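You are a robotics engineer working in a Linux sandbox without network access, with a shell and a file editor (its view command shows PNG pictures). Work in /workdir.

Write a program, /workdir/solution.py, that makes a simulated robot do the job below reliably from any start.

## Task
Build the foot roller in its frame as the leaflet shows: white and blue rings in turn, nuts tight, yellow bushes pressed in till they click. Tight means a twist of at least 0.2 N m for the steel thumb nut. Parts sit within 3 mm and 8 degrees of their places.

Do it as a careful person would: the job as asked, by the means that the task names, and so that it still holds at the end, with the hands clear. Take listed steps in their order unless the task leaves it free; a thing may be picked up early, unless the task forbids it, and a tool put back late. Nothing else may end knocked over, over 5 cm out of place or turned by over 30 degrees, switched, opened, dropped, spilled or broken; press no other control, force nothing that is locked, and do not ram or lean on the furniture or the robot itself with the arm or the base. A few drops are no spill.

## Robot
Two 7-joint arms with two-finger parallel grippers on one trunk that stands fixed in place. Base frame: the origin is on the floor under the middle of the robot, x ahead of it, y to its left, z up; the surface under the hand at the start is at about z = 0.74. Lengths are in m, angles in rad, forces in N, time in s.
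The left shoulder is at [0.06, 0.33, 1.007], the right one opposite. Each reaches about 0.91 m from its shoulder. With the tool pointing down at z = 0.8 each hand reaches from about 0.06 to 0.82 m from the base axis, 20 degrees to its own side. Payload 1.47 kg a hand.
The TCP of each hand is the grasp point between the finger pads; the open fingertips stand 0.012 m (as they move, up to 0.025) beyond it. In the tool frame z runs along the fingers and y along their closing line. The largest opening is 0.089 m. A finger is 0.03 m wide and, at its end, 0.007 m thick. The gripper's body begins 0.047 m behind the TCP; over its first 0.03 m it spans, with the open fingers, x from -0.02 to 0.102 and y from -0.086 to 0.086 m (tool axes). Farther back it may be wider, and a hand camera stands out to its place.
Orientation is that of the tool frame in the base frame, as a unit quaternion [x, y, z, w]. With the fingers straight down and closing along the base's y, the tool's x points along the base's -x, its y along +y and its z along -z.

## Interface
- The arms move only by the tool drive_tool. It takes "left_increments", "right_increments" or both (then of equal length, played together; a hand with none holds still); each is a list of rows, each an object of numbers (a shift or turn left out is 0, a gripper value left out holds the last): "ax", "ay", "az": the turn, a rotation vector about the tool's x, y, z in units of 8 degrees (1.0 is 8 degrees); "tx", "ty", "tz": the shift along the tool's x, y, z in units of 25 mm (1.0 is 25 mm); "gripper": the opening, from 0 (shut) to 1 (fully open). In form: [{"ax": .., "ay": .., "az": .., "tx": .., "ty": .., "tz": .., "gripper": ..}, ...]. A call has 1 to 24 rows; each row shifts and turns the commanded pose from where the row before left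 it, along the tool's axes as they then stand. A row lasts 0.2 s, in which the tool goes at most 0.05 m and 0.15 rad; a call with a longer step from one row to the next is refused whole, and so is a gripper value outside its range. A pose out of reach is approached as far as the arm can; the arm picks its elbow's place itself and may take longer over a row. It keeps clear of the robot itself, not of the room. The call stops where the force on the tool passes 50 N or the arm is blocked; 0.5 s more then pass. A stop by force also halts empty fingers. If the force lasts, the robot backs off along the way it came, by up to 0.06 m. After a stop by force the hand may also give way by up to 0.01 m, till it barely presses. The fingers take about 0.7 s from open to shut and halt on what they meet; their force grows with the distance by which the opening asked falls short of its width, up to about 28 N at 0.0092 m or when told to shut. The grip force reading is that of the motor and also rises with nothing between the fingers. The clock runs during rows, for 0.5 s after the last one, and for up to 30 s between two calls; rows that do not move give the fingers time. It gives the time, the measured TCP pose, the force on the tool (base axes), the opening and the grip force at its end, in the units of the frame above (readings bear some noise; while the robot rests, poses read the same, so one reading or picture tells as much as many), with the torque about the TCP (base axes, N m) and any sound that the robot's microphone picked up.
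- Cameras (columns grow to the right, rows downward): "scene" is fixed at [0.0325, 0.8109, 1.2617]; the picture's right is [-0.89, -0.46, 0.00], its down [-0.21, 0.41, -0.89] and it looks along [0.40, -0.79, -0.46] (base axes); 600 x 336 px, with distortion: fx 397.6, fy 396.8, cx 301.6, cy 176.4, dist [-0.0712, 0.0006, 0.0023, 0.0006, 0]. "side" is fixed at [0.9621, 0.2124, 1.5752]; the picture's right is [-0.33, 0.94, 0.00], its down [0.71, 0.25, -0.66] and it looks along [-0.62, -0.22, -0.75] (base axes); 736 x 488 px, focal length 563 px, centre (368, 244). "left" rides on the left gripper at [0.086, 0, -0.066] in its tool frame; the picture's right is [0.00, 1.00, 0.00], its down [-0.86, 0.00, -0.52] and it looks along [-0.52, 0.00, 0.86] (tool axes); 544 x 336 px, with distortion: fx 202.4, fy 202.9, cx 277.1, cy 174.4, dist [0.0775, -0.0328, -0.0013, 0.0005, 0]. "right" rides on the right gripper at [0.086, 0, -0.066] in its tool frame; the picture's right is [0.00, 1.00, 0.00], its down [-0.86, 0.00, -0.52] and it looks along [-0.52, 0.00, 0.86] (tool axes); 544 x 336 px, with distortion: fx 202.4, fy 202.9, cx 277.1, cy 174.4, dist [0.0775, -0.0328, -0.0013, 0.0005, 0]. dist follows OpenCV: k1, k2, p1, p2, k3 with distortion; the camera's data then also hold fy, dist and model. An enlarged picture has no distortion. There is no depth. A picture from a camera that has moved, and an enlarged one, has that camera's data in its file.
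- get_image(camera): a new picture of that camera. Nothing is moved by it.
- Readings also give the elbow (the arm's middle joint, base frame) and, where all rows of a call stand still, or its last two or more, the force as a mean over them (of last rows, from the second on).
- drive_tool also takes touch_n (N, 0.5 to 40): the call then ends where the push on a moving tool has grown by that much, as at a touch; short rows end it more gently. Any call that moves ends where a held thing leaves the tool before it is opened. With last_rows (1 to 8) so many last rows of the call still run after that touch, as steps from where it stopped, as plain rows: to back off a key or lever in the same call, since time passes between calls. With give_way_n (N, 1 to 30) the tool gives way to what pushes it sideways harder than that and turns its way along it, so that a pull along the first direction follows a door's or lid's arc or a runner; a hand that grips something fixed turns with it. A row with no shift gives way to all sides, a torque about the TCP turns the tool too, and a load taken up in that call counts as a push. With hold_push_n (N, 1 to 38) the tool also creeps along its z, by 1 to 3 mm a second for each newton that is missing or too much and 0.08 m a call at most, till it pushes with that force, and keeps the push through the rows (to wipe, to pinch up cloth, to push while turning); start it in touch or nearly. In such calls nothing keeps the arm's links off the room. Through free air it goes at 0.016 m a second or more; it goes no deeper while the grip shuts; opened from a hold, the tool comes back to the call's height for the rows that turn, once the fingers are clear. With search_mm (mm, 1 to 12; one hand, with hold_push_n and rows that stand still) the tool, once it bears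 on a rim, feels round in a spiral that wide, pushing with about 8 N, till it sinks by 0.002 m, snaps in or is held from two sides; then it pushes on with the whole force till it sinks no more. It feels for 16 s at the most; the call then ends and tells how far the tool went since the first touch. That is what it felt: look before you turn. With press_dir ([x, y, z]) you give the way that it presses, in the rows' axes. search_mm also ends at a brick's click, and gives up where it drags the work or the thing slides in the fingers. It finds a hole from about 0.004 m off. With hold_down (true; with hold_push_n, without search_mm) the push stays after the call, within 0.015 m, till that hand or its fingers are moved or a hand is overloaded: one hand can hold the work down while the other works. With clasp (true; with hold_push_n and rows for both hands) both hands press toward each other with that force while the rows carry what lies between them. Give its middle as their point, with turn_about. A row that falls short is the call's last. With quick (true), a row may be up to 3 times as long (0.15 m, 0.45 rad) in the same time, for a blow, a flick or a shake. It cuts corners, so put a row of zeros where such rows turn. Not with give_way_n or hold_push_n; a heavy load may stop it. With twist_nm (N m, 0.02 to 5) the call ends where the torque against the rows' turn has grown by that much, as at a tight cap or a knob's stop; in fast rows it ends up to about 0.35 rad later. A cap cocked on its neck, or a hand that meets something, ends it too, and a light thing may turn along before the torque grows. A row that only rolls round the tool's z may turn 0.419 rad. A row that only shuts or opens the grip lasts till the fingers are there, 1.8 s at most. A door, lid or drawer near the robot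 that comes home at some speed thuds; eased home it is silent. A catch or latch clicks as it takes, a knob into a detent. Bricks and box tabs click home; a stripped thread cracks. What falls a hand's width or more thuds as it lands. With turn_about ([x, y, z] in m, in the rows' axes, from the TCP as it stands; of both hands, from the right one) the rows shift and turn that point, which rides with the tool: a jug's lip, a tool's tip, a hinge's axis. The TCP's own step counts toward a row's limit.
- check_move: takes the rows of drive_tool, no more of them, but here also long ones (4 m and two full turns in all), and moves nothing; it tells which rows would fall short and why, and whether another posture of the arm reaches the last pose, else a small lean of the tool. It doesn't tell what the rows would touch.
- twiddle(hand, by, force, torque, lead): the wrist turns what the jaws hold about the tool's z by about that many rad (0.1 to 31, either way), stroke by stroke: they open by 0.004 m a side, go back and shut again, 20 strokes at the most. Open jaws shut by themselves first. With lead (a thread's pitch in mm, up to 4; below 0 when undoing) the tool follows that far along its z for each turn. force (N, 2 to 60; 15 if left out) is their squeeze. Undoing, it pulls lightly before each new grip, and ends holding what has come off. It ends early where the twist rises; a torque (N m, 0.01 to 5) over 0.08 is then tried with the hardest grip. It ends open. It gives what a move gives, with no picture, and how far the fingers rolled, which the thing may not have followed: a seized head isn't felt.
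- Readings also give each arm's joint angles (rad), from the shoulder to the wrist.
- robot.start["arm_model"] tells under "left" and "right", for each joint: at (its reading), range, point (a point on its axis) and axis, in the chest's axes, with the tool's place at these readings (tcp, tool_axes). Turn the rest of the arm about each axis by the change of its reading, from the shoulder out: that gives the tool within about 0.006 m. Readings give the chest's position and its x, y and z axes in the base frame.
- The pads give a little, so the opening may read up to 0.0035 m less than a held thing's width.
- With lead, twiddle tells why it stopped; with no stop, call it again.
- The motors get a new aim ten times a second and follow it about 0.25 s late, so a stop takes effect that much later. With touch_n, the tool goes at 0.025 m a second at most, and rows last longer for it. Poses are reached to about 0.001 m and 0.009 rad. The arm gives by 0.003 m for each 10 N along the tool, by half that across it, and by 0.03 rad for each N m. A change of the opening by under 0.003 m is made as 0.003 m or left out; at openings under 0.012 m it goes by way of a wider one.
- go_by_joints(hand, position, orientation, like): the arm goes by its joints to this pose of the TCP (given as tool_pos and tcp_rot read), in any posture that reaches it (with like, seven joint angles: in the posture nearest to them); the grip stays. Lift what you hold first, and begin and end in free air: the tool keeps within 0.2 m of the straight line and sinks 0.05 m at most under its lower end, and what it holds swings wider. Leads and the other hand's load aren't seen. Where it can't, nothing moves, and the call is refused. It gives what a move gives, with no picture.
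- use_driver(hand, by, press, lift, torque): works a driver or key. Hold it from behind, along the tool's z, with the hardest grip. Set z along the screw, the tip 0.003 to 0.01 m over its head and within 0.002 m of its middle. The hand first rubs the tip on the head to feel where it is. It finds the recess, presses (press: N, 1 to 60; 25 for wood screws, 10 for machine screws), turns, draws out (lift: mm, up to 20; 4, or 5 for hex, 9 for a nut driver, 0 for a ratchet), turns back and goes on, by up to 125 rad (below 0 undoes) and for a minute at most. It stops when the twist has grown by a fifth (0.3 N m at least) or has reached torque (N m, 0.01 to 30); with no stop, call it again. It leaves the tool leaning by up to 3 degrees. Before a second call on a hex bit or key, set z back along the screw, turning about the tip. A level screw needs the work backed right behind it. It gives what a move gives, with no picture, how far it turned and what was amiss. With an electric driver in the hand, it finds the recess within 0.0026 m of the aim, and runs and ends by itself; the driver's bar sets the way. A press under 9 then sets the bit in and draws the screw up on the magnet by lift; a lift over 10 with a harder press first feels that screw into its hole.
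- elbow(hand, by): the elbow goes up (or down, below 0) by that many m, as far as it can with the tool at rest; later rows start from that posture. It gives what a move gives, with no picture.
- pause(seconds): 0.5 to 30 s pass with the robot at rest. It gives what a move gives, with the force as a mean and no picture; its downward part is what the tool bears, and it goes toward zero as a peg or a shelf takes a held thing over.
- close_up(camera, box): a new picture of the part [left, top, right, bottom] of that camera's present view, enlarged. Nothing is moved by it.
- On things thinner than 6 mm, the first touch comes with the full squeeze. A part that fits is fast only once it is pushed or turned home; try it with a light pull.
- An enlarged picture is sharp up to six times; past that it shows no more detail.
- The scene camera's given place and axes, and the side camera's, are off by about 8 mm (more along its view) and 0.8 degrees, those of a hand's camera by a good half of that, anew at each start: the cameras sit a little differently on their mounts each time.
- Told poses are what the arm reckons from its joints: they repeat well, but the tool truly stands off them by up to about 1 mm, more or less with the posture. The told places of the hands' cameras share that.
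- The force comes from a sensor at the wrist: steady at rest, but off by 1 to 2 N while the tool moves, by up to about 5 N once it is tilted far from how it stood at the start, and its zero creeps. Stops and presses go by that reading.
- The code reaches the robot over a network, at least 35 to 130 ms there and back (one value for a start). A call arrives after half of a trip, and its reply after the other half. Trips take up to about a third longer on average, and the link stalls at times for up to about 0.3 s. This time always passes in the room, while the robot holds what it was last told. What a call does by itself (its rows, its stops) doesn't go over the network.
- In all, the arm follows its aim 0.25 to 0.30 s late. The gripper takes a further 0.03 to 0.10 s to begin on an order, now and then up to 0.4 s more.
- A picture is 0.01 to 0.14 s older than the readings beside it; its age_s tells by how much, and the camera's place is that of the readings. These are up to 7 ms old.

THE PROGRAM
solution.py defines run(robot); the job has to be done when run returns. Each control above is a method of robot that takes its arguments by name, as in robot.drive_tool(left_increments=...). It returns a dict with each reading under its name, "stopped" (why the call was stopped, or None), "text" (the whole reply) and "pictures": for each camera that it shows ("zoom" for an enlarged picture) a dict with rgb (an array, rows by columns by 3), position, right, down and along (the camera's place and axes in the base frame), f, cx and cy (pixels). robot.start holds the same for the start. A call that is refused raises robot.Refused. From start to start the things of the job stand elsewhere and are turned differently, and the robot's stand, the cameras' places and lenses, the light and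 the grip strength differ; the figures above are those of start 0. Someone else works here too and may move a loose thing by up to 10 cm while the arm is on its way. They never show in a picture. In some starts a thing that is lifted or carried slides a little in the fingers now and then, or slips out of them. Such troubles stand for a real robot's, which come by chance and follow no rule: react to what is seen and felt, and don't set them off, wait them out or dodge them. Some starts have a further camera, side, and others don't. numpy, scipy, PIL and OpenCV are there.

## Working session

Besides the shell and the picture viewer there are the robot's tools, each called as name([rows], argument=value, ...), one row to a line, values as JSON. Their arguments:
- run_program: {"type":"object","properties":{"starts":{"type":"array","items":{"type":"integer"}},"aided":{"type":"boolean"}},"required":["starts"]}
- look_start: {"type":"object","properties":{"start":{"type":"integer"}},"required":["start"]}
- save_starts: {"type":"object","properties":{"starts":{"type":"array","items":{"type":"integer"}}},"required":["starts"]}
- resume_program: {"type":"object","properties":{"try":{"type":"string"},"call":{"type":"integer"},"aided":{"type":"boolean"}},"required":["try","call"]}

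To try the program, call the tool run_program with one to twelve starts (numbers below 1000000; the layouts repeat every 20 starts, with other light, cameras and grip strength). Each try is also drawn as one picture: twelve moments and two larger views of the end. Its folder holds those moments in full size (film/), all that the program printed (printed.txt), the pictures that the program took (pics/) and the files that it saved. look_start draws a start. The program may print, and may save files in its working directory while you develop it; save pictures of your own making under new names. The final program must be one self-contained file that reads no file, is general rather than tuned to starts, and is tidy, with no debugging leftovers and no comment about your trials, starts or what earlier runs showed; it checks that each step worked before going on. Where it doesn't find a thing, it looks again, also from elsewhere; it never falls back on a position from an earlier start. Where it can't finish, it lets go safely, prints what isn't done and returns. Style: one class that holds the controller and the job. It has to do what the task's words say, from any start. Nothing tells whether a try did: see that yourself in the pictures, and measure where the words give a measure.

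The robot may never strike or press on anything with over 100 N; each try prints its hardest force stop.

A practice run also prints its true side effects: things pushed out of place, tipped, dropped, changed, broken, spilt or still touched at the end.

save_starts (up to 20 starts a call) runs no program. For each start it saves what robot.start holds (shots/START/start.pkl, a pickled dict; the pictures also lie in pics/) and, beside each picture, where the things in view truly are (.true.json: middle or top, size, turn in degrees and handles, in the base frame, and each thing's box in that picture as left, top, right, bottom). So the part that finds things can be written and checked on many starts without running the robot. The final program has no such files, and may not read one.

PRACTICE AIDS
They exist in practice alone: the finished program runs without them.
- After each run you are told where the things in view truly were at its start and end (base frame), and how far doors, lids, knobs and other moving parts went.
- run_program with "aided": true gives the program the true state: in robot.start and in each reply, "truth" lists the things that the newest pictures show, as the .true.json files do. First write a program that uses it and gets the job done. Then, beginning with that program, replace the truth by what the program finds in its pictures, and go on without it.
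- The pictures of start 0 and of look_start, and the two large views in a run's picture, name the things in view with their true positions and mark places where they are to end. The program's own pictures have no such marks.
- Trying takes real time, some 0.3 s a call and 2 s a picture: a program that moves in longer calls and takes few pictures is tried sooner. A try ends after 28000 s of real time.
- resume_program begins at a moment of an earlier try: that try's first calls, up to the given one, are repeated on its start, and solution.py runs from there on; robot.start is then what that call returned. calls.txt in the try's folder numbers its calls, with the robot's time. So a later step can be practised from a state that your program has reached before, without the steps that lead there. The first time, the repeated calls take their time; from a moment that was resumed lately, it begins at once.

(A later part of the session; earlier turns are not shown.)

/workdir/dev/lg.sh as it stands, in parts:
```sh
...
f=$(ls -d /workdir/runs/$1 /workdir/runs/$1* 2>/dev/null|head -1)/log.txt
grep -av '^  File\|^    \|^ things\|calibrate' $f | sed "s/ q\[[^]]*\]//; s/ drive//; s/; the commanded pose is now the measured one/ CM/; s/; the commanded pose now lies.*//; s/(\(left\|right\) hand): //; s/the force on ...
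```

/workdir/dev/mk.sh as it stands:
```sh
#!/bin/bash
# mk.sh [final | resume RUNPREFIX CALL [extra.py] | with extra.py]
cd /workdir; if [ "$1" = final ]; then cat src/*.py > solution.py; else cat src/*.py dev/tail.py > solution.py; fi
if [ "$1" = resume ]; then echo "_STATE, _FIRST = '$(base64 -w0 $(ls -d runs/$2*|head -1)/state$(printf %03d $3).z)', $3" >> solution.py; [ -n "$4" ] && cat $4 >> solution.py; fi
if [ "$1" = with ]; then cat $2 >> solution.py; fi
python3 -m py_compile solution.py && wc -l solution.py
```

```bash
cd /workdir; for s in 121 123 115; do echo == $s; awk '/^ADD 12/{p=1} p' runs/039_start$s/log.txt | grep -a "^ADD\|touch_n.: 10\|touch_n.: 4\|hold_push\|twidd" | sed 's/ q\[[^]]*\]//; s/stopped in row/stop/; s/(.*hand.*//; s/drive //; s/{.hand.*1.0}//; s/| stopped.*//; s/fingers rolled//' | cut -c1-125; done | head -56
```

```text
== 121
ADD 12 top plate 0 call 284
  #298 l t600 r12 {'touch_n': 10} p[556.0, -49.8, 890.1] F[-2.3, 1.0, 4.6] M[0.15, 0.03, 0.05] g46.0 
ADD 13 thumb nut 76 call 302
  #318 r t637 r9 {'touch_n': 10} p[554.8, 25.6, 911.8] F[-0.8, -0.4, 1.0] M[-0.02, -0.02, -0.06] g26.8 stop 9 
  #319 twidd r t700 r0  p[554.6, 28.0, 909.4] F[0.0, 0.3, 0.6] M[-0.05, 0.0, -0.04] g41.2 : 19.373 | strokes: 7
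  #320 twidd r t759 r0  p[554.1, 27.8, 907.0] F[0.2, 0.6, 0.4] M[-0.09, 0.03, -0.04] g41.2 : 15.882 | strokes: 6
  #321 twidd r t794 r0  p[554.4, 27.3, 906.8] F[0.1, 0.4, 0.2] M[-0.06, 0.01, -0.04] g41.6 : 3.194 | strokes: 4 
ADD 14 thumb nut -76 call 324
  #340 r t827 r9 {'touch_n': 10} p[554.7, -126.2, 911.6] F[-0.6, 0.1, 0.6] M[-0.05, -0.09, -0.07] g27.2 stop 9 
  #341 twidd r t891 r0  p[555.7, -125.1, 909.2] F[0.4, 0.1, 0.4] M[-0.01, 0.06, -0.03] g41.2 : 19.722 | strokes: 7
  #342 twidd r t952 r0  p[553.7, -124.8, 907.6] F[0.2, 0.4, 0.2] M[-0.06, 0.03, -0.04] g41.2 : 15.708 | strokes: 6
  #343 twidd r t978 r0  p[554.3, -124.2, 907.5] F[0.2, 0.2, 0.6] M[-0.03, 0.02, -0.04] g40.4 : 2.443 | strokes: 3 
ADD 15 yellow bush 30 call 346
  #359 r t1008 r11 {'touch_n': 10} p[555.0, -19.3, 904.1] F[-1.7, -1.0, 5.5] M[-0.13, 0.04, -0.03] g24.8 
  #364 r t1016 r6 {'touch_n': 4} p[554.7, -19.3, 911.7] F[0.0, 0.3, 1.2] M[-0.03, 0.01, -0.04] g12.8 
  #365 r t1018 r10 {'hold_push_n': 18} p[555.3, -18.9, 911.5] F[-4.6, -2.7, 17.7] M[-0.13, 0.23, -0.06] g13.2 
  #366 r t1021 r10 {'hold_push_n': 27} p[555.9, -18.8, 910.8] F[-8.3, -5.0, 26.7] M[-0.22, 0.41, -0.04] g13.6 heard: snap
ADD 16 yellow bush -30 call 369
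  #383 r t1052 r11 {'touch_n': 10} p[555.1, -77.9, 903.6] F[-1.3, -1.6, 7.0] M[-0.13, -0.01, -0.04] g24.8 
  #388 r t1060 r6 {'touch_n': 4} p[554.4, -79.5, 911.6] F[-0.3, -0.2, 1.2] M[-0.02, 0.0, -0.05] g12.4 stop 6 
  #389 r t1062 r10 {'hold_push_n': 18} p[555.1, -79.2, 911.6] F[-5.2, -3.0, 17.6] M[-0.1, 0.26, -0.04] g13.2 
  #390 r t1065 r10 {'hold_push_n': 27} p[556.3, -79.1, 910.8] F[-8.1, -5.3, 26.7] M[-0.17, 0.43, -0.02] g13.6 heard: snap
== 123
ADD 12 top plate 0 call 259
  #273 l t555 r12 {'touch_n': 10} p[505.3, 100.0, 890.2] F[-0.3, 0.0, 6.7] M[0.0, -0.05, 0.01] g45.9 
ADD 13 thumb nut 76 call 277
  #304 r t612 r9 {'touch_n': 10} p[505.6, 175.2, 910.1] F[-0.2, -0.7, 0.8] M[0.04, 0.03, 0.0] g27.7 stop 9 
  #305 twidd r t674 r0  p[504.6, 175.0, 907.0] F[0.2, -0.2, 0.2] M[0.03, 0.01, -0.01] g41.3 : 19.024 | strokes: 7
  #306 twidd r t734 r0  p[505.3, 177.4, 905.4] F[-0.2, -0.5, 0.0] M[0.07, -0.04, -0.01] g41.3 : 15.882 | strokes: 6
  #307 twidd r t776 r0  p[505.5, 175.7, 906.1] F[-0.5, -0.3, 0.1] M[0.05, -0.1, -0.01] g41.6 : 3.787 | strokes: 5 
ADD 14 thumb nut -76 call 310
  #324 r t803 r9 {'touch_n': 10} p[505.2, 22.9, 910.4] F[-1.3, -0.4, 0.1] M[0.04, -0.06, 0.01] g27.1 stop 9 
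  #325 twidd r t866 r0  p[504.9, 23.8, 907.6] F[0.2, 0.0, 0.1] M[0.01, 0.02, -0.01] g41.3 : 19.897 | strokes: 7
  #326 twidd r t926 r0  p[505.3, 23.5, 905.7] F[-0.2, -0.1, 0.3] M[0.02, -0.05, 0.0] g41.3 : 15.359 | strokes: 6
  #327 twidd r t992 r0  p[505.4, 23.8, 905.3] F[-0.3, 0.0, 0.2] M[0.0, -0.06, 0.0] g41.3 : 7.435 | strokes: 8 
ADD 15 yellow bush 30 call 330
  #344 r t1020 r11 {'touch_n': 10} p[505.9, 128.8, 905.8] F[-1.0, -0.9, 0.4] M[-0.01, -0.05, 0.0] g24.8 stop 11 
  #348 r t1026 r6 {'touch_n': 4} p[504.8, 130.0, 911.6] F[-0.4, 0.3, 2.2] M[-0.06, -0.04, 0.0] g12.9 
  #349 r t1028 r10 {'hold_push_n': 18} p[505.8, 130.5, 911.2] F[-4.2, -4.4, 17.7] M[-0.2, 0.11, -0.02] g13.2 
  #350 r t1031 r10 {'hold_push_n': 27} p[506.3, 130.5, 910.2] F[-7.9, -9.0, 26.7] M[-0.27, 0.36, 0.01] g13.5 heard: snap
ADD 16 yellow bush -30 call 353
  #367 r t1060 r11 {'touch_n': 10} p[505.9, 69.4, 906.9] F[-1.1, -0.6, 0.5] M[-0.04, 0.0, 0.01] g24.8 stop 11 
  #371 r t1066 r6 {'touch_n': 4} p[505.3, 69.9, 911.7] F[0.2, 0.4, 2.4] M[0.01, 0.0, 0.01] g12.9 
  #372 r t1068 r10 {'hold_push_n': 18} p[505.8, 70.0, 911.3] F[-4.6, -4.5, 17.8] M[-0.17, 0.18, 0.01] g13.5 
  #373 r t1071 r10 {'hold_push_n': 27} p[506.0, 70.0, 910.7] F[-8.1, -7.7, 27.1] M[-0.31, 0.35, 0.03] g10.6 heard: snap
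== 115
ADD 12 top plate 0 call 260
  #277 l t540 r12 {'touch_n': 10} p[505.1, 101.4, 890.7] F[-1.7, 0.0, 5.8] M[0.07, -0.18, 0.02] g45.9 
ADD 13 thumb nut 76 call 281
  #295 r t574 r9 {'touch_n': 10} p[506.1, 175.9, 910.4] F[-1.1, -0.4, 0.5] M[0.01, -0.1, 0.0] g27.6 stop 9 
  #296 twidd r t636 r0  p[505.5, 176.8, 907.1] F[0.4, 0.6, 0.0] M[-0.09, 0.04, 0.0] g41.2 : 19.373 | strokes: 7
  #297 twidd r t695 r0  p[504.8, 175.5, 905.7] F[0.1, 0.4, -0.2] M[-0.05, 0.0, 0.0] g41.2 : 15.708 | strokes: 6
  #298 twidd r t720 r0  p[505.3, 175.8, 905.4] F[-0.5, 0.3, -0.1] M[-0.04, -0.09, 0.01] g41.5 : 2.443 | strokes: 3 
ADD 14 thumb nut -76 call 301
  #315 r t748 r9 {'touch_n': 10} p[506.2, 23.6, 910.1] F[-0.8, 0.5, -0.3] M[-0.1, -0.07, 0.0] g27.6 stop 9 
```

```bash
cd /workdir; dev/mk.sh final; python3 dev/unused.py | head -3; grep -n "open(\|pickle\|truth\|import \|print(\|sleep" solution.py; grep -n "#" solution.py | cut -c1-130; sed -n 1,62p solution.py; md5sum solution.py
```

```text
1573 solution.py
once: ['__init__', 'run']
undefined: set()
self?: set()
9:import re
10:from contextlib import suppress
11:from itertools import product
12:from types import SimpleNamespace
14:import cv2
15:import numpy as np
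16:from scipy.ndimage import distance_transform_edt, label, maximum_filter
17:from scipy.spatial.transform import Rotation
1537:                print(f"Trying again: {trouble}.")
1565:            print(f"Stopped because {trouble}. Not done: {left}.")
1569:            print(f"The {self.hand} hand is not clear of the work: {trouble}.")
23:# The robot.
33:# The bench, the heights at which the tool crosses it, and its map of square cells.
39:MEASURED = 2.0  # the score of a part seen from close by; a wide picture gives 1 at most
41:# The frame, from the middle of its lower plate's top; y runs along it.
47:# One side of the jig and the frame as columns: x, y, half the size along x and y, top.
52:# Putting the parts in; twists are in N m.
58:# The shafts' stand.
64:# ---------------------------------------------------------------------- geometry
129:# ---------------------------------------------------------------------- the shapes of the parts
130:# An outline is a function of the eye's place. It gives points on the part's visible edges with the
131:# edges' directions, six numbers a row, in the part's own frame, whose origin is the middle of its top.
314:# ---------------------------------------------------------------------- the room that things take
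355:        self.frames = {}      # the frame's pose as each arm measures it
357:        self.things = []      # loose parts where they were last seen
358:        self.fitted = []      # parts that are in, with their poses in the frame
359:        self.held = None      # the part in the hand, with its pose in the tool's frame
360:        self.astray = None    # where a part left the hand, till it is seen again, and the other things at that time
361:        self.failed = []      # grips that were tried in vain
373:    # ------------------------------------------------------------------ the arms
539:    # ------------------------------------------------------------------ the cameras
587:    # ------------------------------------------------------------------ fitting outlines to pictures
697:    # ------------------------------------------------------------------ finding things on the bench
849:    # ------------------------------------------------------------------ planning grips
962:    # ------------------------------------------------------------------ taking and putting down
1143:    # ------------------------------------------------------------------ fallen parts
1303:    # ------------------------------------------------------------------ a fallen plate
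1376:    # ------------------------------------------------------------------ putting parts in
1539:    # ------------------------------------------------------------------ the job
1563:        except Exception as trouble:  # whatever ends the work, the hand still has to let go and withdraw
"""Builds the foot roller FR-10 in its frame, in the order of the leaflet.

Each hand's camera is first calibrated on the frame. Loose parts are then found by their colour and measured by
fitting their outlines to close pictures: on the mat, in the fingers, and once more on their seats.
A part that falls is sought, stood up and fetched again.

Poses are 4x4 matrices in the base frame. Lengths are in metres, angles in radians, forces in newtons.
"""
import re
from contextlib import suppress
from itertools import product
from types import SimpleNamespace

import cv2
import numpy as np
from scipy.ndimage import distance_transform_edt, label, maximum_filter
from scipy.spatial.transform import Rotation

MM = 0.001
DEG = np.pi / 180
UP = np.array([0.0, 0.0, 1.0])

# The robot.
SIDE = {"left": 1, "right": -1}
OTHER = {"left": "right", "right": "left"}
SHOULDER = np.array([0.06, 0.33, 1.007])
ARM_LENGTH, FOLDED_LENGTH, WRIST_BACK, WRIST_ASIDE = 0.649, 0.15, 0.247, 0.076
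PALM = 47 * MM
FULL_GAP, SPARE_GAP = 0.089, 0.012
ROW_SHIFT, ROW_TURN = 0.025, 8 * DEG
WRIST_RANGE = 2.65

# The bench, the heights at which the tool crosses it, and its map of square cells.
TABLE_Z, TRAVEL_Z, HIGH_Z = 0.74, 0.94, 1.03
SURVEY = ((0.0, 0.1), (0.0, 0.38))
CELL = 2 * MM
MAP_X, MAP_Y = np.arange(0.1, 1.0, CELL), np.arange(-0.74, 0.74, CELL)
MAP = np.stack(np.meshgrid(MAP_X, MAP_Y, [0.0], indexing="ij"), -1)[:, :, 0]
MEASURED = 2.0  # the score of a part seen from close by; a wide picture gives 1 at most

# The frame, from the middle of its lower plate's top; y runs along it.
FRAME_Z = 14 * MM
SHAFT_Y, POST_Y = 30 * MM, 76 * MM
COLLAR_TOP, PLATE_TOP, SHAFT_TOP, STUD_TOP = 18 * MM, 121 * MM, 137 * MM, 139 * MM
HEX_TOP, FLANGE, COLLAR_FOOT = 108 * MM, 9.5 * MM, 123.2 * MM
JIG_HALF = np.array([39, 116]) * MM
# One side of the jig and the frame as columns: x, y, half the size along x and y, top.
RELIEF = MM * np.array([[0, 58, 39, 58, -10], [0, 45, 28, 45, 0], [33, 54, 4, 13, 3], [-33, 54, 4, 13, 3],
                        [0, 95, 13, 4, 3], [30, 106, 6, 6, -4], [-30, 106, 6, 6, -4],
                        [0, 30, 12, 12, 18], [0, 76, 6, 6, 139]])

# Putting the parts in; twists are in N m.
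TRIES = 8
NUT_PITCH, NUT_TWIST, LEAST_TWIST = 1 * MM, 0.35, 0.26
PRESS_GAP, PRESS_FORCES = 13 * MM, (18, 27, 36)
FLIP_ALONG, FLIP_LEAN = 60 * MM, 1.05

# The shafts' stand.
STAND_HALF = np.array([20, 68]) * MM
STAND_PITCH, STAND_TOP, STORED_SHAFT_TOP = 35 * MM, 20 * MM, 143 * MM
LEAST_STAND_SCORE = 0.35

75fe661707f2c99f5c2adf72a795edea  solution.py
```

run_program(starts=[124,125,126,127,128,129,130,131,132,133])

```text
start 124: the program ran to its end; ended at 1153 s after 429 calls; force stops 0; side effects: none; picture: runs/041_start124/film.png
truly, at the start (base frame, m): hexagon shaft middle [0.375, -0.015, 0.815], turned -90.0 degrees; knobbed ring middle [0.638, 0.01, 0.749], turned -90.0 degrees; ribbed ring middle [0.514, -0.258, 0.749], turned 24.0 degrees; knobbed ring middle [0.555, 0.336, 0.749], turned -135.0 degrees; ribbed ring middle [0.382, -0.49, 0.749], turned 122.0 degrees; knobbed ring middle [0.4, 0.107, 0.749], turned 121.0 degrees; hexagon shaft middle [0.375, -0.085, 0.815], turned -90.0 degrees; ribbed ring middle [0.653, -0.113, 0.749], turned 136.0 degrees; knobbed ring middle [0.437, -0.102, 0.749], turned -83.0 degrees; ribbed ring middle [0.53, -0.352, 0.749], turned -82.0 degrees; knobbed ring middle [0.74, 0.121, 0.749], turned -38.0 degrees; ribbed ring middle [0.576, -0.165, 0.749], turned -143.0 degrees; side plate middle [0.457, 0.283, 0.745], turned -84.0 degrees; flanged bush middle [0.313, 0.045, 0.748], turned 104.0 degrees; steel thumb nut middle [0.304, -0.099, 0.747], turned 173.0 degrees; flanged bush middle [0.571, -0.074, 0.748], turned 65.0 degrees
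truly, at the end (base frame, m): hexagon shaft middle [0.505, -0.02, 0.823], turned -90.0 degrees; knobbed ring middle [0.505, -0.08, 0.799], turned -61.0 degrees; ribbed ring middle [0.505, -0.08, 0.817], turned 60.0 degrees; knobbed ring middle [0.505, -0.02, 0.853], turned 180.0 degrees; ribbed ring middle [0.505, -0.08, 0.853], turned 179.0 degrees; knobbed ring middle [0.505, -0.02, 0.817], turned 120.0 degrees; hexagon shaft middle [0.505, -0.08, 0.823], turned -91.0 degrees; ribbed ring middle [0.505, -0.02, 0.799], turned 120.0 degrees; knobbed ring middle [0.505, -0.02, 0.781], turned -60.0 degrees; ribbed ring middle [0.505, -0.02, 0.835], turned -60.0 degrees; knobbed ring middle [0.505, -0.08, 0.835], turned -60.0 degrees; ribbed ring middle [0.505, -0.08, 0.781], turned -61.0 degrees; side plate middle [0.505, -0.05, 0.869], turned -90.0 degrees; flanged bush middle [0.505, -0.08, 0.877], turned 90.0 degrees; steel thumb nut middle [0.505, 0.026, 0.882], turned -175.0 degrees; flanged bush middle [0.505, -0.02, 0.877], turned -150.0 degrees
Trying again: the thumb nut is no longer where it was.

start 125: the program ran to its end; ended at 1061 s after 382 calls; force stops 0; side effects: none; picture: runs/041_start125/film.png
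truly, at the start (base frame, m): hexagon shaft middle [0.325, 0.085, 0.815], turned -90.0 degrees; knobbed ring middle [0.545, 0.284, 0.749], turned -124.0 degrees; ribbed ring middle [0.413, -0.221, 0.749], turned -120.0 degrees; knobbed ring middle [0.538, 0.112, 0.749], turned 128.0 degrees; ribbed ring middle [0.559, -0.074, 0.749], turned 171.0 degrees; knobbed ring middle [0.581, 0.418, 0.749], turned 112.0 degrees; hexagon shaft middle [0.325, 0.015, 0.815], turned -90.0 degrees; ribbed ring middle [0.296, -0.212, 0.749], turned -142.0 degrees; knobbed ring middle [0.303, -0.094, 0.749], turned -120.0 degrees; ribbed ring middle [0.339, -0.348, 0.749], turned -162.0 degrees; knobbed ring middle [0.424, 0.22, 0.749], turned 120.0 degrees; ribbed ring middle [0.524, -0.453, 0.749], turned -23.0 degrees; side plate middle [0.338, 0.355, 0.745], turned -85.0 degrees; flanged bush middle [0.259, 0.045, 0.748], turned 113.0 degrees; steel thumb nut middle [0.423, -0.298, 0.747], turned -108.0 degrees; flanged bush middle [0.382, 0.104, 0.748], turned -177.0 degrees
truly, at the end (base frame, m): hexagon shaft middle [0.455, 0.08, 0.823], turned -90.0 degrees; knobbed ring middle [0.455, 0.02, 0.835], turned 178.0 degrees; ribbed ring middle [0.456, 0.08, 0.799], turned -120.0 degrees; knobbed ring middle [0.455, 0.08, 0.781], turned 62.0 degrees; ribbed ring middle [0.455, 0.02, 0.781], turned 178.0 degrees; knobbed ring middle [0.456, 0.08, 0.853], turned 60.0 degrees; hexagon shaft middle [0.455, 0.02, 0.823], turned -92.0 degrees; ribbed ring middle [0.455, 0.02, 0.817], turned -122.0 degrees; knobbed ring middle [0.456, 0.08, 0.817], turned -120.0 degrees; ribbed ring middle [0.455, 0.08, 0.835], turned -120.0 degrees; knobbed ring middle [0.455, 0.02, 0.799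], turned 58.0 degrees; ribbed ring middle [0.455, 0.02, 0.853], turned -2.0 degrees; side plate middle [0.455, 0.049, 0.869], turned -90.0 degrees; flanged bush middle [0.455, 0.019, 0.877], turned 115.0 degrees; steel thumb nut middle [0.455, 0.126, 0.882], turned -71.0 degrees; flanged bush middle [0.455, 0.079, 0.877], turned -132.0 degrees

start 126: the program ran to its end; ended at 1142 s after 430 calls; force stops 0; side effects: none; picture: runs/041_start126/film.png
truly, at the start (base frame, m): hexagon shaft middle [0.425, 0.085, 0.815], turned -90.0 degrees; knobbed ring middle [0.655, 0.187, 0.749], turned -76.0 degrees; ribbed ring middle [0.477, -0.263, 0.749], turned 169.0 degrees; knobbed ring middle [0.534, 0.195, 0.749], turned 49.0 degrees; ribbed ring middle [0.511, -0.352, 0.749], turned -173.0 degrees; knobbed ring middle [0.656, 0.428, 0.749], turned -119.0 degrees; hexagon shaft middle [0.425, 0.015, 0.815], turned -90.0 degrees; ribbed ring middle [0.54, -0.246, 0.749], turned 160.0 degrees; knobbed ring middle [0.427, 0.25, 0.749], turned 108.0 degrees; ribbed ring middle [0.655, -0.036, 0.749], turned -177.0 degrees; knobbed ring middle [0.687, 0.292, 0.749], turned 31.0 degrees; ribbed ring middle [0.64, -0.356, 0.749], turned -60.0 degrees; side plate middle [0.491, 0.469, 0.745], turned -144.0 degrees; flanged bush middle [0.715, -0.302, 0.748], turned -131.0 degrees; steel thumb nut middle [0.371, -0.228, 0.747], turned -103.0 degrees; flanged bush middle [0.635, 0.036, 0.748], turned 67.0 degrees
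truly, at the end (base frame, m): hexagon shaft middle [0.555, 0.08, 0.823], turned -90.0 degrees; knobbed ring middle [0.555, 0.021, 0.799], turned -60.0 degrees; ribbed ring middle [0.555, 0.02, 0.817], turned -179.0 degrees; knobbed ring middle [0.555, 0.08, 0.781], turned -121.0 degrees; ribbed ring middle [0.555, 0.08, 0.835], turned -121.0 degrees; knobbed ring middle [0.555, 0.08, 0.853], turned -180.0 degrees; hexagon shaft middle [0.555, 0.02, 0.823], turned -89.0 degrees; ribbed ring middle [0.555, 0.08, 0.799], turned 179.0 degrees; knobbed ring middle [0.555, 0.08, 0.817], turned 59.0 degrees; ribbed ring middle [0.555, 0.02, 0.781], turned -180.0 degrees; knobbed ring middle [0.555, 0.02, 0.835], turned 1.0 degrees; ribbed ring middle [0.555, 0.02, 0.853], turned 1.0 degrees; side plate middle [0.555, 0.051, 0.869], turned 90.0 degrees; flanged bush middle [0.555, 0.021, 0.877], turned -72.0 degrees; steel thumb nut middle [0.555, -0.026, 0.882], turned -88.0 degrees; flanged bush middle [0.555, 0.081, 0.877], turned 79.0 degrees
Trying again: the top plate is no longer where it was.
Trying again: the thumb nut has slipped out of the fingers.

start 127: the program ran to its end; ended at 992 s after 370 calls; force stops 0; side effects: none; picture: runs/041_start127/film.png
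truly, at the start (base frame, m): hexagon shaft middle [0.325, 0.035, 0.815], turned -90.0 degrees; knobbed ring middle [0.544, 0.052, 0.749], turned 11.0 degrees; ribbed ring middle [0.38, -0.221, 0.749], turned 130.0 degrees; knobbed ring middle [0.541, 0.134, 0.749], turned 11.0 degrees; ribbed ring middle [0.325, -0.286, 0.749], turned -14.0 degrees; knobbed ring middle [0.587, 0.429, 0.749], turned -105.0 degrees; hexagon shaft middle [0.325, -0.035, 0.815], turned -90.0 degrees; ribbed ring middle [0.661, -0.367, 0.749], turned 155.0 degrees; knobbed ring middle [0.355, 0.405, 0.749], turned 4.0 degrees; ribbed ring middle [0.509, -0.452, 0.749], turned 89.0 degrees; knobbed ring middle [0.261, 0.014, 0.749], turned -75.0 degrees; ribbed ring middle [0.547, -0.075, 0.749], turned 156.0 degrees; side plate middle [0.456, 0.271, 0.745], turned -154.0 degrees; flanged bush middle [0.315, 0.14, 0.748], turned -109.0 degrees; steel thumb nut middle [0.372, -0.519, 0.747], turned -143.0 degrees; flanged bush middle [0.408, -0.155, 0.748], turned -29.0 degrees
truly, at the end (base frame, m): hexagon shaft middle [0.455, 0.03, 0.823], turned -90.0 degrees; knobbed ring middle [0.455, 0.03, 0.781], turned 0.0 degrees; ribbed ring middle [0.455, 0.03, 0.799], turned 120.0 degrees; knobbed ring middle [0.455, -0.03, 0.799], turned 61.0 degrees; ribbed ring middle [0.455, -0.03, 0.817], turned 1.0 degrees; knobbed ring middle [0.455, 0.03, 0.853], turned -120.0 degrees; hexagon shaft middle [0.455, -0.03, 0.823], turned -89.0 degrees; ribbed ring middle [0.455, 0.03, 0.835], turned 180.0 degrees; knobbed ring middle [0.455, -0.03, 0.835], turned -59.0 degrees; ribbed ring middle [0.455, -0.03, 0.853], turned 120.0 degrees; knobbed ring middle [0.455, 0.03, 0.817], turned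 -180.0 degrees; ribbed ring middle [0.456, -0.03, 0.781], turned 119.0 degrees; side plate middle [0.455, 0.001, 0.869], turned 90.0 degrees; flanged bush middle [0.455, -0.029, 0.877], turned -141.0 degrees; steel thumb nut middle [0.455, -0.076, 0.882], turned -68.0 degrees; flanged bush middle [0.455, 0.031, 0.877], turned -46.0 degrees

start 128: the program ran to its end; ended at 1038 s after 367 calls; force stops 0; side effects: none; picture: runs/041_start128/film.png
truly, at the start (base frame, m): hexagon shaft middle [0.425, 0.035, 0.815], turned -90.0 degrees; knobbed ring middle [0.357, -0.005, 0.749], turned 179.0 degrees; ribbed ring middle [0.37, -0.428, 0.749], turned -125.0 degrees; knobbed ring middle [0.522, 0.186, 0.749], turned -172.0 degrees; ribbed ring middle [0.528, -0.441, 0.749], turned -5.0 degrees; knobbed ring middle [0.615, 0.41, 0.749], turned 159.0 degrees; hexagon shaft middle [0.425, -0.035, 0.815], turned -90.0 degrees; ribbed ring middle [0.669, -0.258, 0.749], turned -39.0 degrees; knobbed ring middle [0.444, 0.097, 0.749], turned 86.0 degrees; ribbed ring middle [0.696, -0.105, 0.749], turned -87.0 degrees; knobbed ring middle [0.525, 0.459, 0.749], turned 178.0 degrees; ribbed ring middle [0.526, -0.312, 0.749], turned -48.0 degrees; side plate middle [0.428, 0.243, 0.745], turned -83.0 degrees; flanged bush middle [0.45, -0.314, 0.748], turned -44.0 degrees; steel thumb nut middle [0.597, -0.243, 0.747], turned -36.0 degrees; flanged bush middle [0.422, -0.107, 0.748], turned 154.0 degrees
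truly, at the end (base frame, m): hexagon shaft middle [0.555, 0.03, 0.823], turned -90.0 degrees; knobbed ring middle [0.555, 0.031, 0.817], turned -120.0 degrees; ribbed ring middle [0.556, -0.03, 0.853], turned -60.0 degrees; knobbed ring middle [0.556, -0.03, 0.799], turned -179.0 degrees; ribbed ring middle [0.555, 0.03, 0.835], turned 59.0 degrees; knobbed ring middle [0.556, -0.03, 0.835], turned 120.0 degrees; hexagon shaft middle [0.555, -0.03, 0.823], turned -90.0 degrees; ribbed ring middle [0.555, 0.031, 0.799], turned 0.0 degrees; knobbed ring middle [0.556, 0.031, 0.781], turned 119.0 degrees; ribbed ring middle [0.556, -0.03, 0.781], turned -119.0 degrees; knobbed ring middle [0.555, 0.03, 0.853], turned 120.0 degrees; ribbed ring middle [0.555, -0.029, 0.817], turned 0.0 degrees; side plate middle [0.556, 0.0, 0.869], turned -90.0 degrees; flanged bush middle [0.556, -0.03, 0.877], turned 15.0 degrees; steel thumb nut middle [0.555, -0.075, 0.882], turned -17.0 degrees; flanged bush middle [0.555, 0.03, 0.877], turned 154.0 degrees

start 129: the program ran to its end; ended at 361 s after 214 calls; force stops 0; side effects: none; picture: runs/041_start129/film.png
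truly, at the start (base frame, m): hexagon shaft middle [0.325, -0.065, 0.815], turned -90.0 degrees; knobbed ring middle [0.56, 0.315, 0.749], turned -43.0 degrees; ribbed ring middle [0.509, -0.306, 0.749], turned 74.0 degrees; knobbed ring middle [0.556, -0.166, 0.749], turned 156.0 degrees; ribbed ring middle [0.62, -0.416, 0.749], turned 20.0 degrees; knobbed ring middle [0.312, 0.103, 0.749], turned -101.0 degrees; hexagon shaft middle [0.325, -0.135, 0.815], turned -90.0 degrees; ribbed ring middle [0.389, -0.37, 0.749], turned 146.0 degrees; knobbed ring middle [0.647, 0.164, 0.749], turned 29.0 degrees; ribbed ring middle [0.506, -0.515, 0.749], turned 52.0 degrees; knobbed ring middle [0.435, 0.071, 0.749], turned 68.0 degrees; ribbed ring middle [0.29, -0.357, 0.749], turned -140.0 degrees; side plate middle [0.35, 0.244, 0.745], turned 115.0 degrees; flanged bush middle [0.348, -0.241, 0.748], turned 57.0 degrees; steel thumb nut middle [0.436, -0.477, 0.747], turned 81.0 degrees; flanged bush middle [0.258, -0.301, 0.748], turned 98.0 degrees
truly, at the end (base frame, m): hexagon shaft middle [0.455, -0.07, 0.823], turned -90.0 degrees; knobbed ring middle [0.56, 0.315, 0.749], turned -43.0 degrees; ribbed ring middle [0.455, -0.13, 0.781], turned 121.0 degrees; knobbed ring middle [0.455, -0.071, 0.781], turned -178.0 degrees; ribbed ring middle [0.62, -0.416, 0.749], turned 20.0 degrees; knobbed ring middle [0.312, 0.103, 0.749], turned -101.0 degrees; hexagon shaft middle [0.455, -0.13, 0.823], turned -90.0 degrees; ribbed ring middle [0.455, -0.07, 0.799], turned 180.0 degrees; knobbed ring middle [0.647, 0.164, 0.749], turned 29.0 degrees; ribbed ring middle [0.506, -0.515, 0.749], turned 52.0 degrees; knobbed ring middle [0.455, -0.13, 0.799], turned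 61.0 degrees; ribbed ring middle [0.29, -0.357, 0.749], turned -140.0 degrees; side plate middle [0.35, 0.244, 0.745], turned 115.0 degrees; flanged bush middle [0.348, -0.241, 0.748], turned 57.0 degrees; steel thumb nut middle [0.436, -0.477, 0.747], turned 81.0 degrees; flanged bush middle [0.258, -0.301, 0.748], turned 98.0 degrees
Trying again: the white ring is not on its seat.
Trying again: the left arm fell short of its aim.
Trying again: the left arm fell short of its aim.
Trying again: the left arm fell short of its aim.
Trying again: the left arm fell short of its aim.
Trying again: the left arm fell short of its aim.
Trying again: the left arm fell short of its aim.
Stopped because the left arm fell short of its aim. Not done: white ring, blue ring, white ring, blue ring, white ring, blue ring, white ring, top plate, thumb nut, thumb nut, yellow bush, yellow bush.

start 130: the program ran to its end; ended at 1266 s after 491 calls; force stops 0; side effects: none; picture: runs/041_start130/film.png
truly, at the start (base frame, m): hexagon shaft middle [0.375, 0.085, 0.815], turned -90.0 degrees; knobbed ring middle [0.484, 0.352, 0.749], turned 119.0 degrees; ribbed ring middle [0.471, -0.287, 0.749], turned 61.0 degrees; knobbed ring middle [0.507, 0.527, 0.749], turned 100.0 degrees; ribbed ring middle [0.348, -0.099, 0.749], turned 40.0 degrees; knobbed ring middle [0.486, 0.218, 0.749], turned 42.0 degrees; hexagon shaft middle [0.375, 0.015, 0.815], turned -90.0 degrees; ribbed ring middle [0.733, -0.189, 0.749], turned 112.0 degrees; knobbed ring middle [0.602, 0.111, 0.749], turned 44.0 degrees; ribbed ring middle [0.322, 0.06, 0.749], turned 142.0 degrees; knobbed ring middle [0.347, 0.436, 0.749], turned -128.0 degrees; ribbed ring middle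 [0.556, -0.113, 0.749], turned -158.0 degrees; side plate middle [0.342, 0.258, 0.745], turned 97.0 degrees; flanged bush middle [0.627, -0.002, 0.748], turned 41.0 degrees; steel thumb nut middle [0.374, -0.265, 0.747], turned -90.0 degrees; flanged bush middle [0.652, -0.324, 0.748], turned 24.0 degrees
truly, at the end (base frame, m): hexagon shaft middle [0.505, 0.081, 0.823], turned -91.0 degrees; knobbed ring middle [0.505, 0.081, 0.817], turned 60.0 degrees; ribbed ring middle [0.505, 0.021, 0.853], turned 62.0 degrees; knobbed ring middle [0.505, 0.081, 0.853], turned 59.0 degrees; ribbed ring middle [0.505, 0.021, 0.817], turned 63.0 degrees; knobbed ring middle [0.505, 0.02, 0.799], turned 3.0 degrees; hexagon shaft middle [0.505, 0.021, 0.823], turned -88.0 degrees; ribbed ring middle [0.505, 0.081, 0.835], turned 119.0 degrees; knobbed ring middle [0.505, 0.081, 0.781], turned 60.0 degrees; ribbed ring middle [0.505, 0.081, 0.799], turned -120.0 degrees; knobbed ring middle [0.505, 0.021, 0.835], turned -178.0 degrees; ribbed ring middle [0.505, 0.021, 0.781], turned -117.0 degrees; side plate middle [0.506, 0.051, 0.869], turned 90.0 degrees; flanged bush middle [0.506, 0.081, 0.877], turned 72.0 degrees; steel thumb nut middle [0.505, -0.026, 0.882], turned -70.0 degrees; flanged bush middle [0.506, 0.021, 0.877], turned 83.0 degrees
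Trying again: the blue ring has slipped out of the fingers.
Trying again: the white ring has slipped out of the fingers.
Trying again: the thumb nut has slipped out of the fingers.

start 131: the program ran to its end; ended at 1040 s after 381 calls; force stops 0; side effects: none; picture: runs/041_start131/film.png
truly, at the start (base frame, m): hexagon shaft middle [0.275, 0.035, 0.815], turned -90.0 degrees; knobbed ring middle [0.525, -0.056, 0.749], turned 87.0 degrees; ribbed ring middle [0.293, -0.134, 0.749], turned 93.0 degrees; knobbed ring middle [0.537, 0.079, 0.749], turned -130.0 degrees; ribbed ring middle [0.498, -0.245, 0.749], turned 83.0 degrees; knobbed ring middle [0.462, 0.225, 0.749], turned -34.0 degrees; hexagon shaft middle [0.275, -0.035, 0.815], turned -90.0 degrees; ribbed ring middle [0.295, -0.263, 0.749], turned -141.0 degrees; knobbed ring middle [0.33, 0.109, 0.749], turned 80.0 degrees; ribbed ring middle [0.416, -0.25, 0.749], turned 130.0 degrees; knobbed ring middle [0.456, 0.351, 0.749], turned -20.0 degrees; ribbed ring middle [0.469, -0.473, 0.749], turned 9.0 degrees; side plate middle [0.314, 0.28, 0.745], turned -108.0 degrees; flanged bush middle [0.363, -0.143, 0.748], turned 39.0 degrees; steel thumb nut middle [0.492, -0.155, 0.747], turned 104.0 degrees; flanged bush middle [0.313, -0.44, 0.748], turned 30.0 degrees
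truly, at the end (base frame, m): hexagon shaft middle [0.405, 0.03, 0.823], turned -90.0 degrees; knobbed ring middle [0.405, -0.03, 0.799], turned 60.0 degrees; ribbed ring middle [0.405, -0.029, 0.781], turned 60.0 degrees; knobbed ring middle [0.405, 0.03, 0.817], turned -119.0 degrees; ribbed ring middle [0.405, -0.029, 0.817], turned 120.0 degrees; knobbed ring middle [0.405, -0.03, 0.835], turned -60.0 degrees; hexagon shaft middle [0.405, -0.03, 0.823], turned -90.0 degrees; ribbed ring middle [0.405, 0.03, 0.835], turned -120.0 degrees; knobbed ring middle [0.405, 0.03, 0.781], turned 0.0 degrees; ribbed ring middle [0.405, 0.03, 0.799], turned 120.0 degrees; knobbed ring middle [0.405, 0.03, 0.853], turned -60.0 degrees; ribbed ring middle [0.405, -0.03, 0.853], turned 60.0 degrees; side plate middle [0.405, 0.001, 0.869], turned -90.0 degrees; flanged bush middle [0.405, 0.031, 0.877], turned 101.0 degrees; steel thumb nut middle [0.405, 0.076, 0.882], turned 124.0 degrees; flanged bush middle [0.405, -0.029, 0.877], turned 118.0 degrees
Trying again: the white ring is no longer where it was.

start 132: the program ran to its end; ended at 1112 s after 396 calls; force stops 0; side effects: none; picture: runs/041_start132/film.png
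truly, at the start (base frame, m): hexagon shaft middle [0.325, -0.065, 0.815], turned -90.0 degrees; knobbed ring middle [0.535, 0.191, 0.749], turned 73.0 degrees; ribbed ring middle [0.558, -0.214, 0.749], turned 8.0 degrees; knobbed ring middle [0.534, 0.335, 0.749], turned -141.0 degrees; ribbed ring middle [0.404, -0.343, 0.749], turned 137.0 degrees; knobbed ring middle [0.441, 0.319, 0.749], turned 53.0 degrees; hexagon shaft middle [0.325, -0.135, 0.815], turned -90.0 degrees; ribbed ring middle [0.566, -0.279, 0.749], turned -111.0 degrees; knobbed ring middle [0.403, 0.04, 0.749], turned 13.0 degrees; ribbed ring middle [0.595, -0.075, 0.749], turned 105.0 degrees; knobbed ring middle [0.588, 0.083, 0.749], turned 111.0 degrees; ribbed ring middle [0.313, -0.53, 0.749], turned -144.0 degrees; side plate middle [0.389, 0.174, 0.745], turned 48.0 degrees; flanged bush middle [0.303, -0.429, 0.748], turned -168.0 degrees; steel thumb nut middle [0.62, -0.378, 0.747], turned 130.0 degrees; flanged bush middle [0.388, -0.037, 0.748], turned 144.0 degrees
truly, at the end (base frame, m): hexagon shaft middle [0.455, -0.07, 0.823], turned -90.0 degrees; knobbed ring middle [0.455, -0.07, 0.817], turned 60.0 degrees; ribbed ring middle [0.455, -0.07, 0.799], turned 0.0 degrees; knobbed ring middle [0.456, -0.07, 0.853], turned -180.0 degrees; ribbed ring middle [0.455, -0.07, 0.835], turned 179.0 degrees; knobbed ring middle [0.455, -0.13, 0.835], turned 0.0 degrees; hexagon shaft middle [0.455, -0.13, 0.823], turned -90.0 degrees; ribbed ring middle [0.455, -0.13, 0.817], turned -118.0 degrees; knobbed ring middle [0.455, -0.07, 0.781], turned -60.0 degrees; ribbed ring middle [0.455, -0.13, 0.781], turned 120.0 degrees; knobbed ring middle [0.455, -0.13, 0.799],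 turned 122.0 degrees; ribbed ring middle [0.455, -0.13, 0.853], turned -60.0 degrees; side plate middle [0.455, -0.1, 0.869], turned 90.0 degrees; flanged bush middle [0.455, -0.13, 0.877], turned -79.0 degrees; steel thumb nut middle [0.455, -0.024, 0.882], turned 176.0 degrees; flanged bush middle [0.456, -0.07, 0.877], turned 128.0 degrees
Trying again: the thumb nut did not come tight: it turns freely.

start 133: the program ran to its end; ended at 1128 s after 443 calls; force stops 0; side effects: none; picture: runs/041_start133/film.png
truly, at the start (base frame, m): hexagon shaft middle [0.425, 0.035, 0.815], turned -90.0 degrees; knobbed ring middle [0.424, 0.341, 0.749], turned 101.0 degrees; ribbed ring middle [0.491, -0.172, 0.749], turned -15.0 degrees; knobbed ring middle [0.524, 0.156, 0.749], turned 144.0 degrees; ribbed ring middle [0.69, -0.048, 0.749], turned 169.0 degrees; knobbed ring middle [0.631, 0.185, 0.749], turned -21.0 degrees; hexagon shaft middle [0.425, -0.035, 0.815], turned -90.0 degrees; ribbed ring middle [0.648, -0.31, 0.749], turned 29.0 degrees; knobbed ring middle [0.672, 0.028, 0.749], turned -57.0 degrees; ribbed ring middle [0.58, -0.172, 0.749], turned -47.0 degrees; knobbed ring middle [0.399, 0.154, 0.749], turned -103.0 degrees; ribbed ring middle [0.526, -0.362, 0.749], turned 120.0 degrees; side plate middle [0.701, 0.316, 0.745], turned 135.0 degrees; flanged bush middle [0.645, -0.188, 0.748], turned -54.0 degrees; steel thumb nut middle [0.465, -0.243, 0.747], turned 77.0 degrees; flanged bush middle [0.46, -0.335, 0.748], turned 111.0 degrees
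truly, at the end (base frame, m): hexagon shaft middle [0.555, 0.03, 0.823], turned -90.0 degrees; knobbed ring middle [0.555, 0.03, 0.853], turned 60.0 degrees; ribbed ring middle [0.555, -0.029, 0.817], turned -61.0 degrees; knobbed ring middle [0.555, -0.029, 0.799], turned 179.0 degrees; ribbed ring middle [0.555, -0.029, 0.781], turned 179.0 degrees; knobbed ring middle [0.555, 0.03, 0.817], turned -60.0 degrees; hexagon shaft middle [0.555, -0.029, 0.823], turned -91.0 degrees; ribbed ring middle [0.555, 0.03, 0.835], turned 60.0 degrees; knobbed ring middle [0.555, 0.03, 0.781], turned -60.0 degrees; ribbed ring middle [0.555, 0.03, 0.799], turned -60.0 degrees; knobbed ring middle [0.555, -0.03, 0.835], turned -120.0 degrees; ribbed ring middle [0.555, -0.029, 0.853], turned 179.0 degrees; side plate middle [0.556, 0.001, 0.869], turned 90.0 degrees; flanged bush middle [0.555, 0.031, 0.877], turned -9.0 degrees; steel thumb nut middle [0.555, -0.075, 0.882], turned 108.0 degrees; flanged bush middle [0.556, -0.029, 0.877], turned 169.0 degrees
Trying again: the white ring has slipped out of the fingers.
Trying again: the top plate has slipped out of the fingers.
```

```bash
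cd /workdir; cp solution.py dev/final_v1.py; ls runs/041_start129; ls runs/041_start129/pics | sed -n '60,400p' | grep png | tr '\n' ' '; sed -n '140,175p' runs/041_start129/calls.txt | cut -c1-150
```

```text
calls.txt
film
film.png
pics
printed.txt
solution.py
086_zoom.png 088_zoom.png 095_zoom.png 101_zoom.png 103_right.png 104_zoom.png 107_zoom.png 115_zoom.png 120_zoom.png 123_right.png 124_zoom.png 126_zoom.png 134_zoom.png 140_zoom.png 142_right.png 143_zoom.png 146_zoom.png 154_zoom.png 159_zoom.png 163_left.png 164_zoom.png 166_zoom.png 173_zoom.png 175_zoom.png 181_zoom.png 184_left.png 185_zoom.png 187_zoom.png 193_left.png 194_zoom.png 197_zoom.png 203_left.png 204_zoom.png 206_zoom.png 212_left.png 213_zoom.png 216_zoom.png 222_left.png 223_zoom.png 225_zoom.png 231_left.png 232_zoom.png 235_zoom.png 241_left.png 242_zoom.png 244_zoom.png 140 273.3 s drive_tool
141 275.1 s drive_tool
142 280.1 s drive_tool
143 280.1 s close_up
144 282.1 s drive_tool
145 282.2 s close_up
146 283.6 s drive_tool
147 288.4 s drive_tool
148 289.3 s drive_tool
149 291.3 s drive_tool
150 291.4 s close_up
151 292.7 s drive_tool
152 293.9 s drive_tool
153 293.9 s get_image
154 294.5 s close_up
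155 298.2 s drive_tool
156 298.2 s close_up
157 299.2 s drive_tool
158 300.0 s drive_tool
159 301.8 s drive_tool
160 302.8 s drive_tool
161 303.9 s drive_tool
162 304.0 s get_image
163 304.5 s close_up
164 307.4 s drive_tool
165 307.4 s close_up
166 308.4 s drive_tool
167 309.2 s drive_tool
168 311.0 s drive_tool
169 312.1 s drive_tool
170 313.3 s drive_tool
171 313.4 s get_image
172 313.8 s close_up
173 316.8 s drive_tool
174 316.8 s close_up
175 317.8 s drive_tool
```

```bash
cd /workdir; ls runs | tail -20; cat runs/041_start129/printed.txt; grep -n "def on_spindle" -A75 solution.py
```

```text
039_start115
039_start116
039_start117
039_start118
039_start119
039_start120
039_start121
039_start122
039_start123
040_start123
041_start124
041_start125
041_start126
041_start127
041_start128
041_start129
041_start130
041_start131
041_start132
041_start133
Trying again: the white ring is not on its seat.
Trying again: the left arm fell short of its aim.
Trying again: the left arm fell short of its aim.
Trying again: the left arm fell short of its aim.
Trying again: the left arm fell short of its aim.
Trying again: the left arm fell short of its aim.
Trying again: the left arm fell short of its aim.
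Stopped because the left arm fell short of its aim. Not done: white ring, blue ring, white ring, blue ring, white ring, blue ring, white ring, top plate, thumb nut, thumb nut, yellow bush, yellow bush.
1462:    def on_spindle(self, part):
1463-        """The pose of a part that is seen on its seat or caught above it, or None."""
1464-        kind = part.kind
1465-        if self.seat(part) is None:
1466-            self.use(OTHER[self.hand])
1467-        seat = self.seat(part)
1468-        over = self.raised(shifted(seat @ self.grip_pose(kind), 60 * MM * UP))
1469-        if distance(over, self.aim) > 5 * MM or not -15 * MM < self.aim[2, 3] - over[2, 3] < 30 * MM:
1470-            self.travel(over, kind.width + SPARE_GAP, rest=2)
1471-        if kind is SHAFT:
1472-            foot = shifted(seat, -COLLAR_FOOT * UP)
1473-            seen = self.sight(standing_shaft_outline, foot, (MM, MM, MM, 0.04, 0.04, 0), step=0.5 * MM)
1474-            return seat if seen.share > 0.55 else None
1475-        spin = 0 if kind is BUSH else 2 * DEG if kind is PLATE else kind.period / 2
1476-        caught = (self.entry(kind, seat) - 5 * MM) / 2
1477-        for height, slack in ((0, 2 * MM), (caught, caught)):
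1478-            seen = self.sight(kind.outline, shifted(seat, height * UP), (2 * MM, 2 * MM, slack, 0, 0, spin),
1479-                              (0, 0, 0, 0.01, 0.01, 0), MM)
1480-            if seen.share > (0.38 if kind in RINGS else 0.5):
1481-                return seen.pose
1482-        return None
1483-
1484-    def sits(self, found, part):
1485-        """Whether a part that was found on its spindle is down on its seat."""
1486-        return found is not None and abs(found[2, 3] - (self.frame @ part.pose)[2, 3]) < 3 * MM
1487-
1488-    def attempt(self, part):
1489-        """Takes a part from wherever it is now to its seat, and checks that it is there."""
1490-        kind = part.kind
1491-        found = self.on_spindle(part) if self.astray else None
1492-        if found is None:
1493-            if self.astray and kind is PLATE:
1494-                self.rescue_plate()
1495-            elif self.astray and kind is not SHAFT:
1496-                self.rescue(kind)
1497-            if self.held is None:
1498-                self.fetch(kind, part.pose)
1499-            self.line_up(self.seat(part))
1500-        elif kind in (NUT, BUSH) or not self.sits(found, part):
1501-            self.close_on(kind, found)
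1502-        if self.held is not None:
1503-            put_in = {WHITE.name: self.thread_ring, BLUE.name: self.thread_ring,
1504-                      NUT.name: self.screw_nut, BUSH.name: self.press_bush}.get(kind.name, self.set_down)
1505-            put_in(self.seat(part))
1506-            found = self.on_spindle(part)
1507-        if not self.sits(found, part):
1508-            raise RuntimeError(f"the {kind.name} is not on its seat")
1509-        self.astray = None
1510-        self.fitted.append(part)
1511-
1512-    def back_off(self):
1513-        """Lifts the hand clear after a mishap. An empty one looks round; a grip that keeps failing is given up."""
1514-        self.aim = self.tool()
1515-        if self.held:
1516-            self.held.chances -= 1
1517-            self.play(self.path([shifted(self.aim, 40 * MM * UP)], 0.1))
1518-        self.untwist()
1519-        if self.held is None:
1520-            self.move(self.raised(self.aim))
1521-            self.grip(FULL_GAP)
1522-            if self.hand in self.frames:
1523-                self.look_round()
1524-        elif self.held.chances < 0:
1525-            self.put_down(self.hand)
1526-
1527-    def persist(self, step, *arguments):
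1528-        """Does a step of the job; after a mishap it backs off and goes on from how things stand then."""
1529-        for tries in range(1, TRIES + 1):
1530-            try:
1531-                if tries > 1:
1532-                    self.back_off()
1533-                return step(*arguments)
1534-            except (RuntimeError, self.robot.Refused) as trouble:
1535-                if tries == TRIES:
1536-                    raise
1537-                print(f"Trying again: {trouble}.")
```

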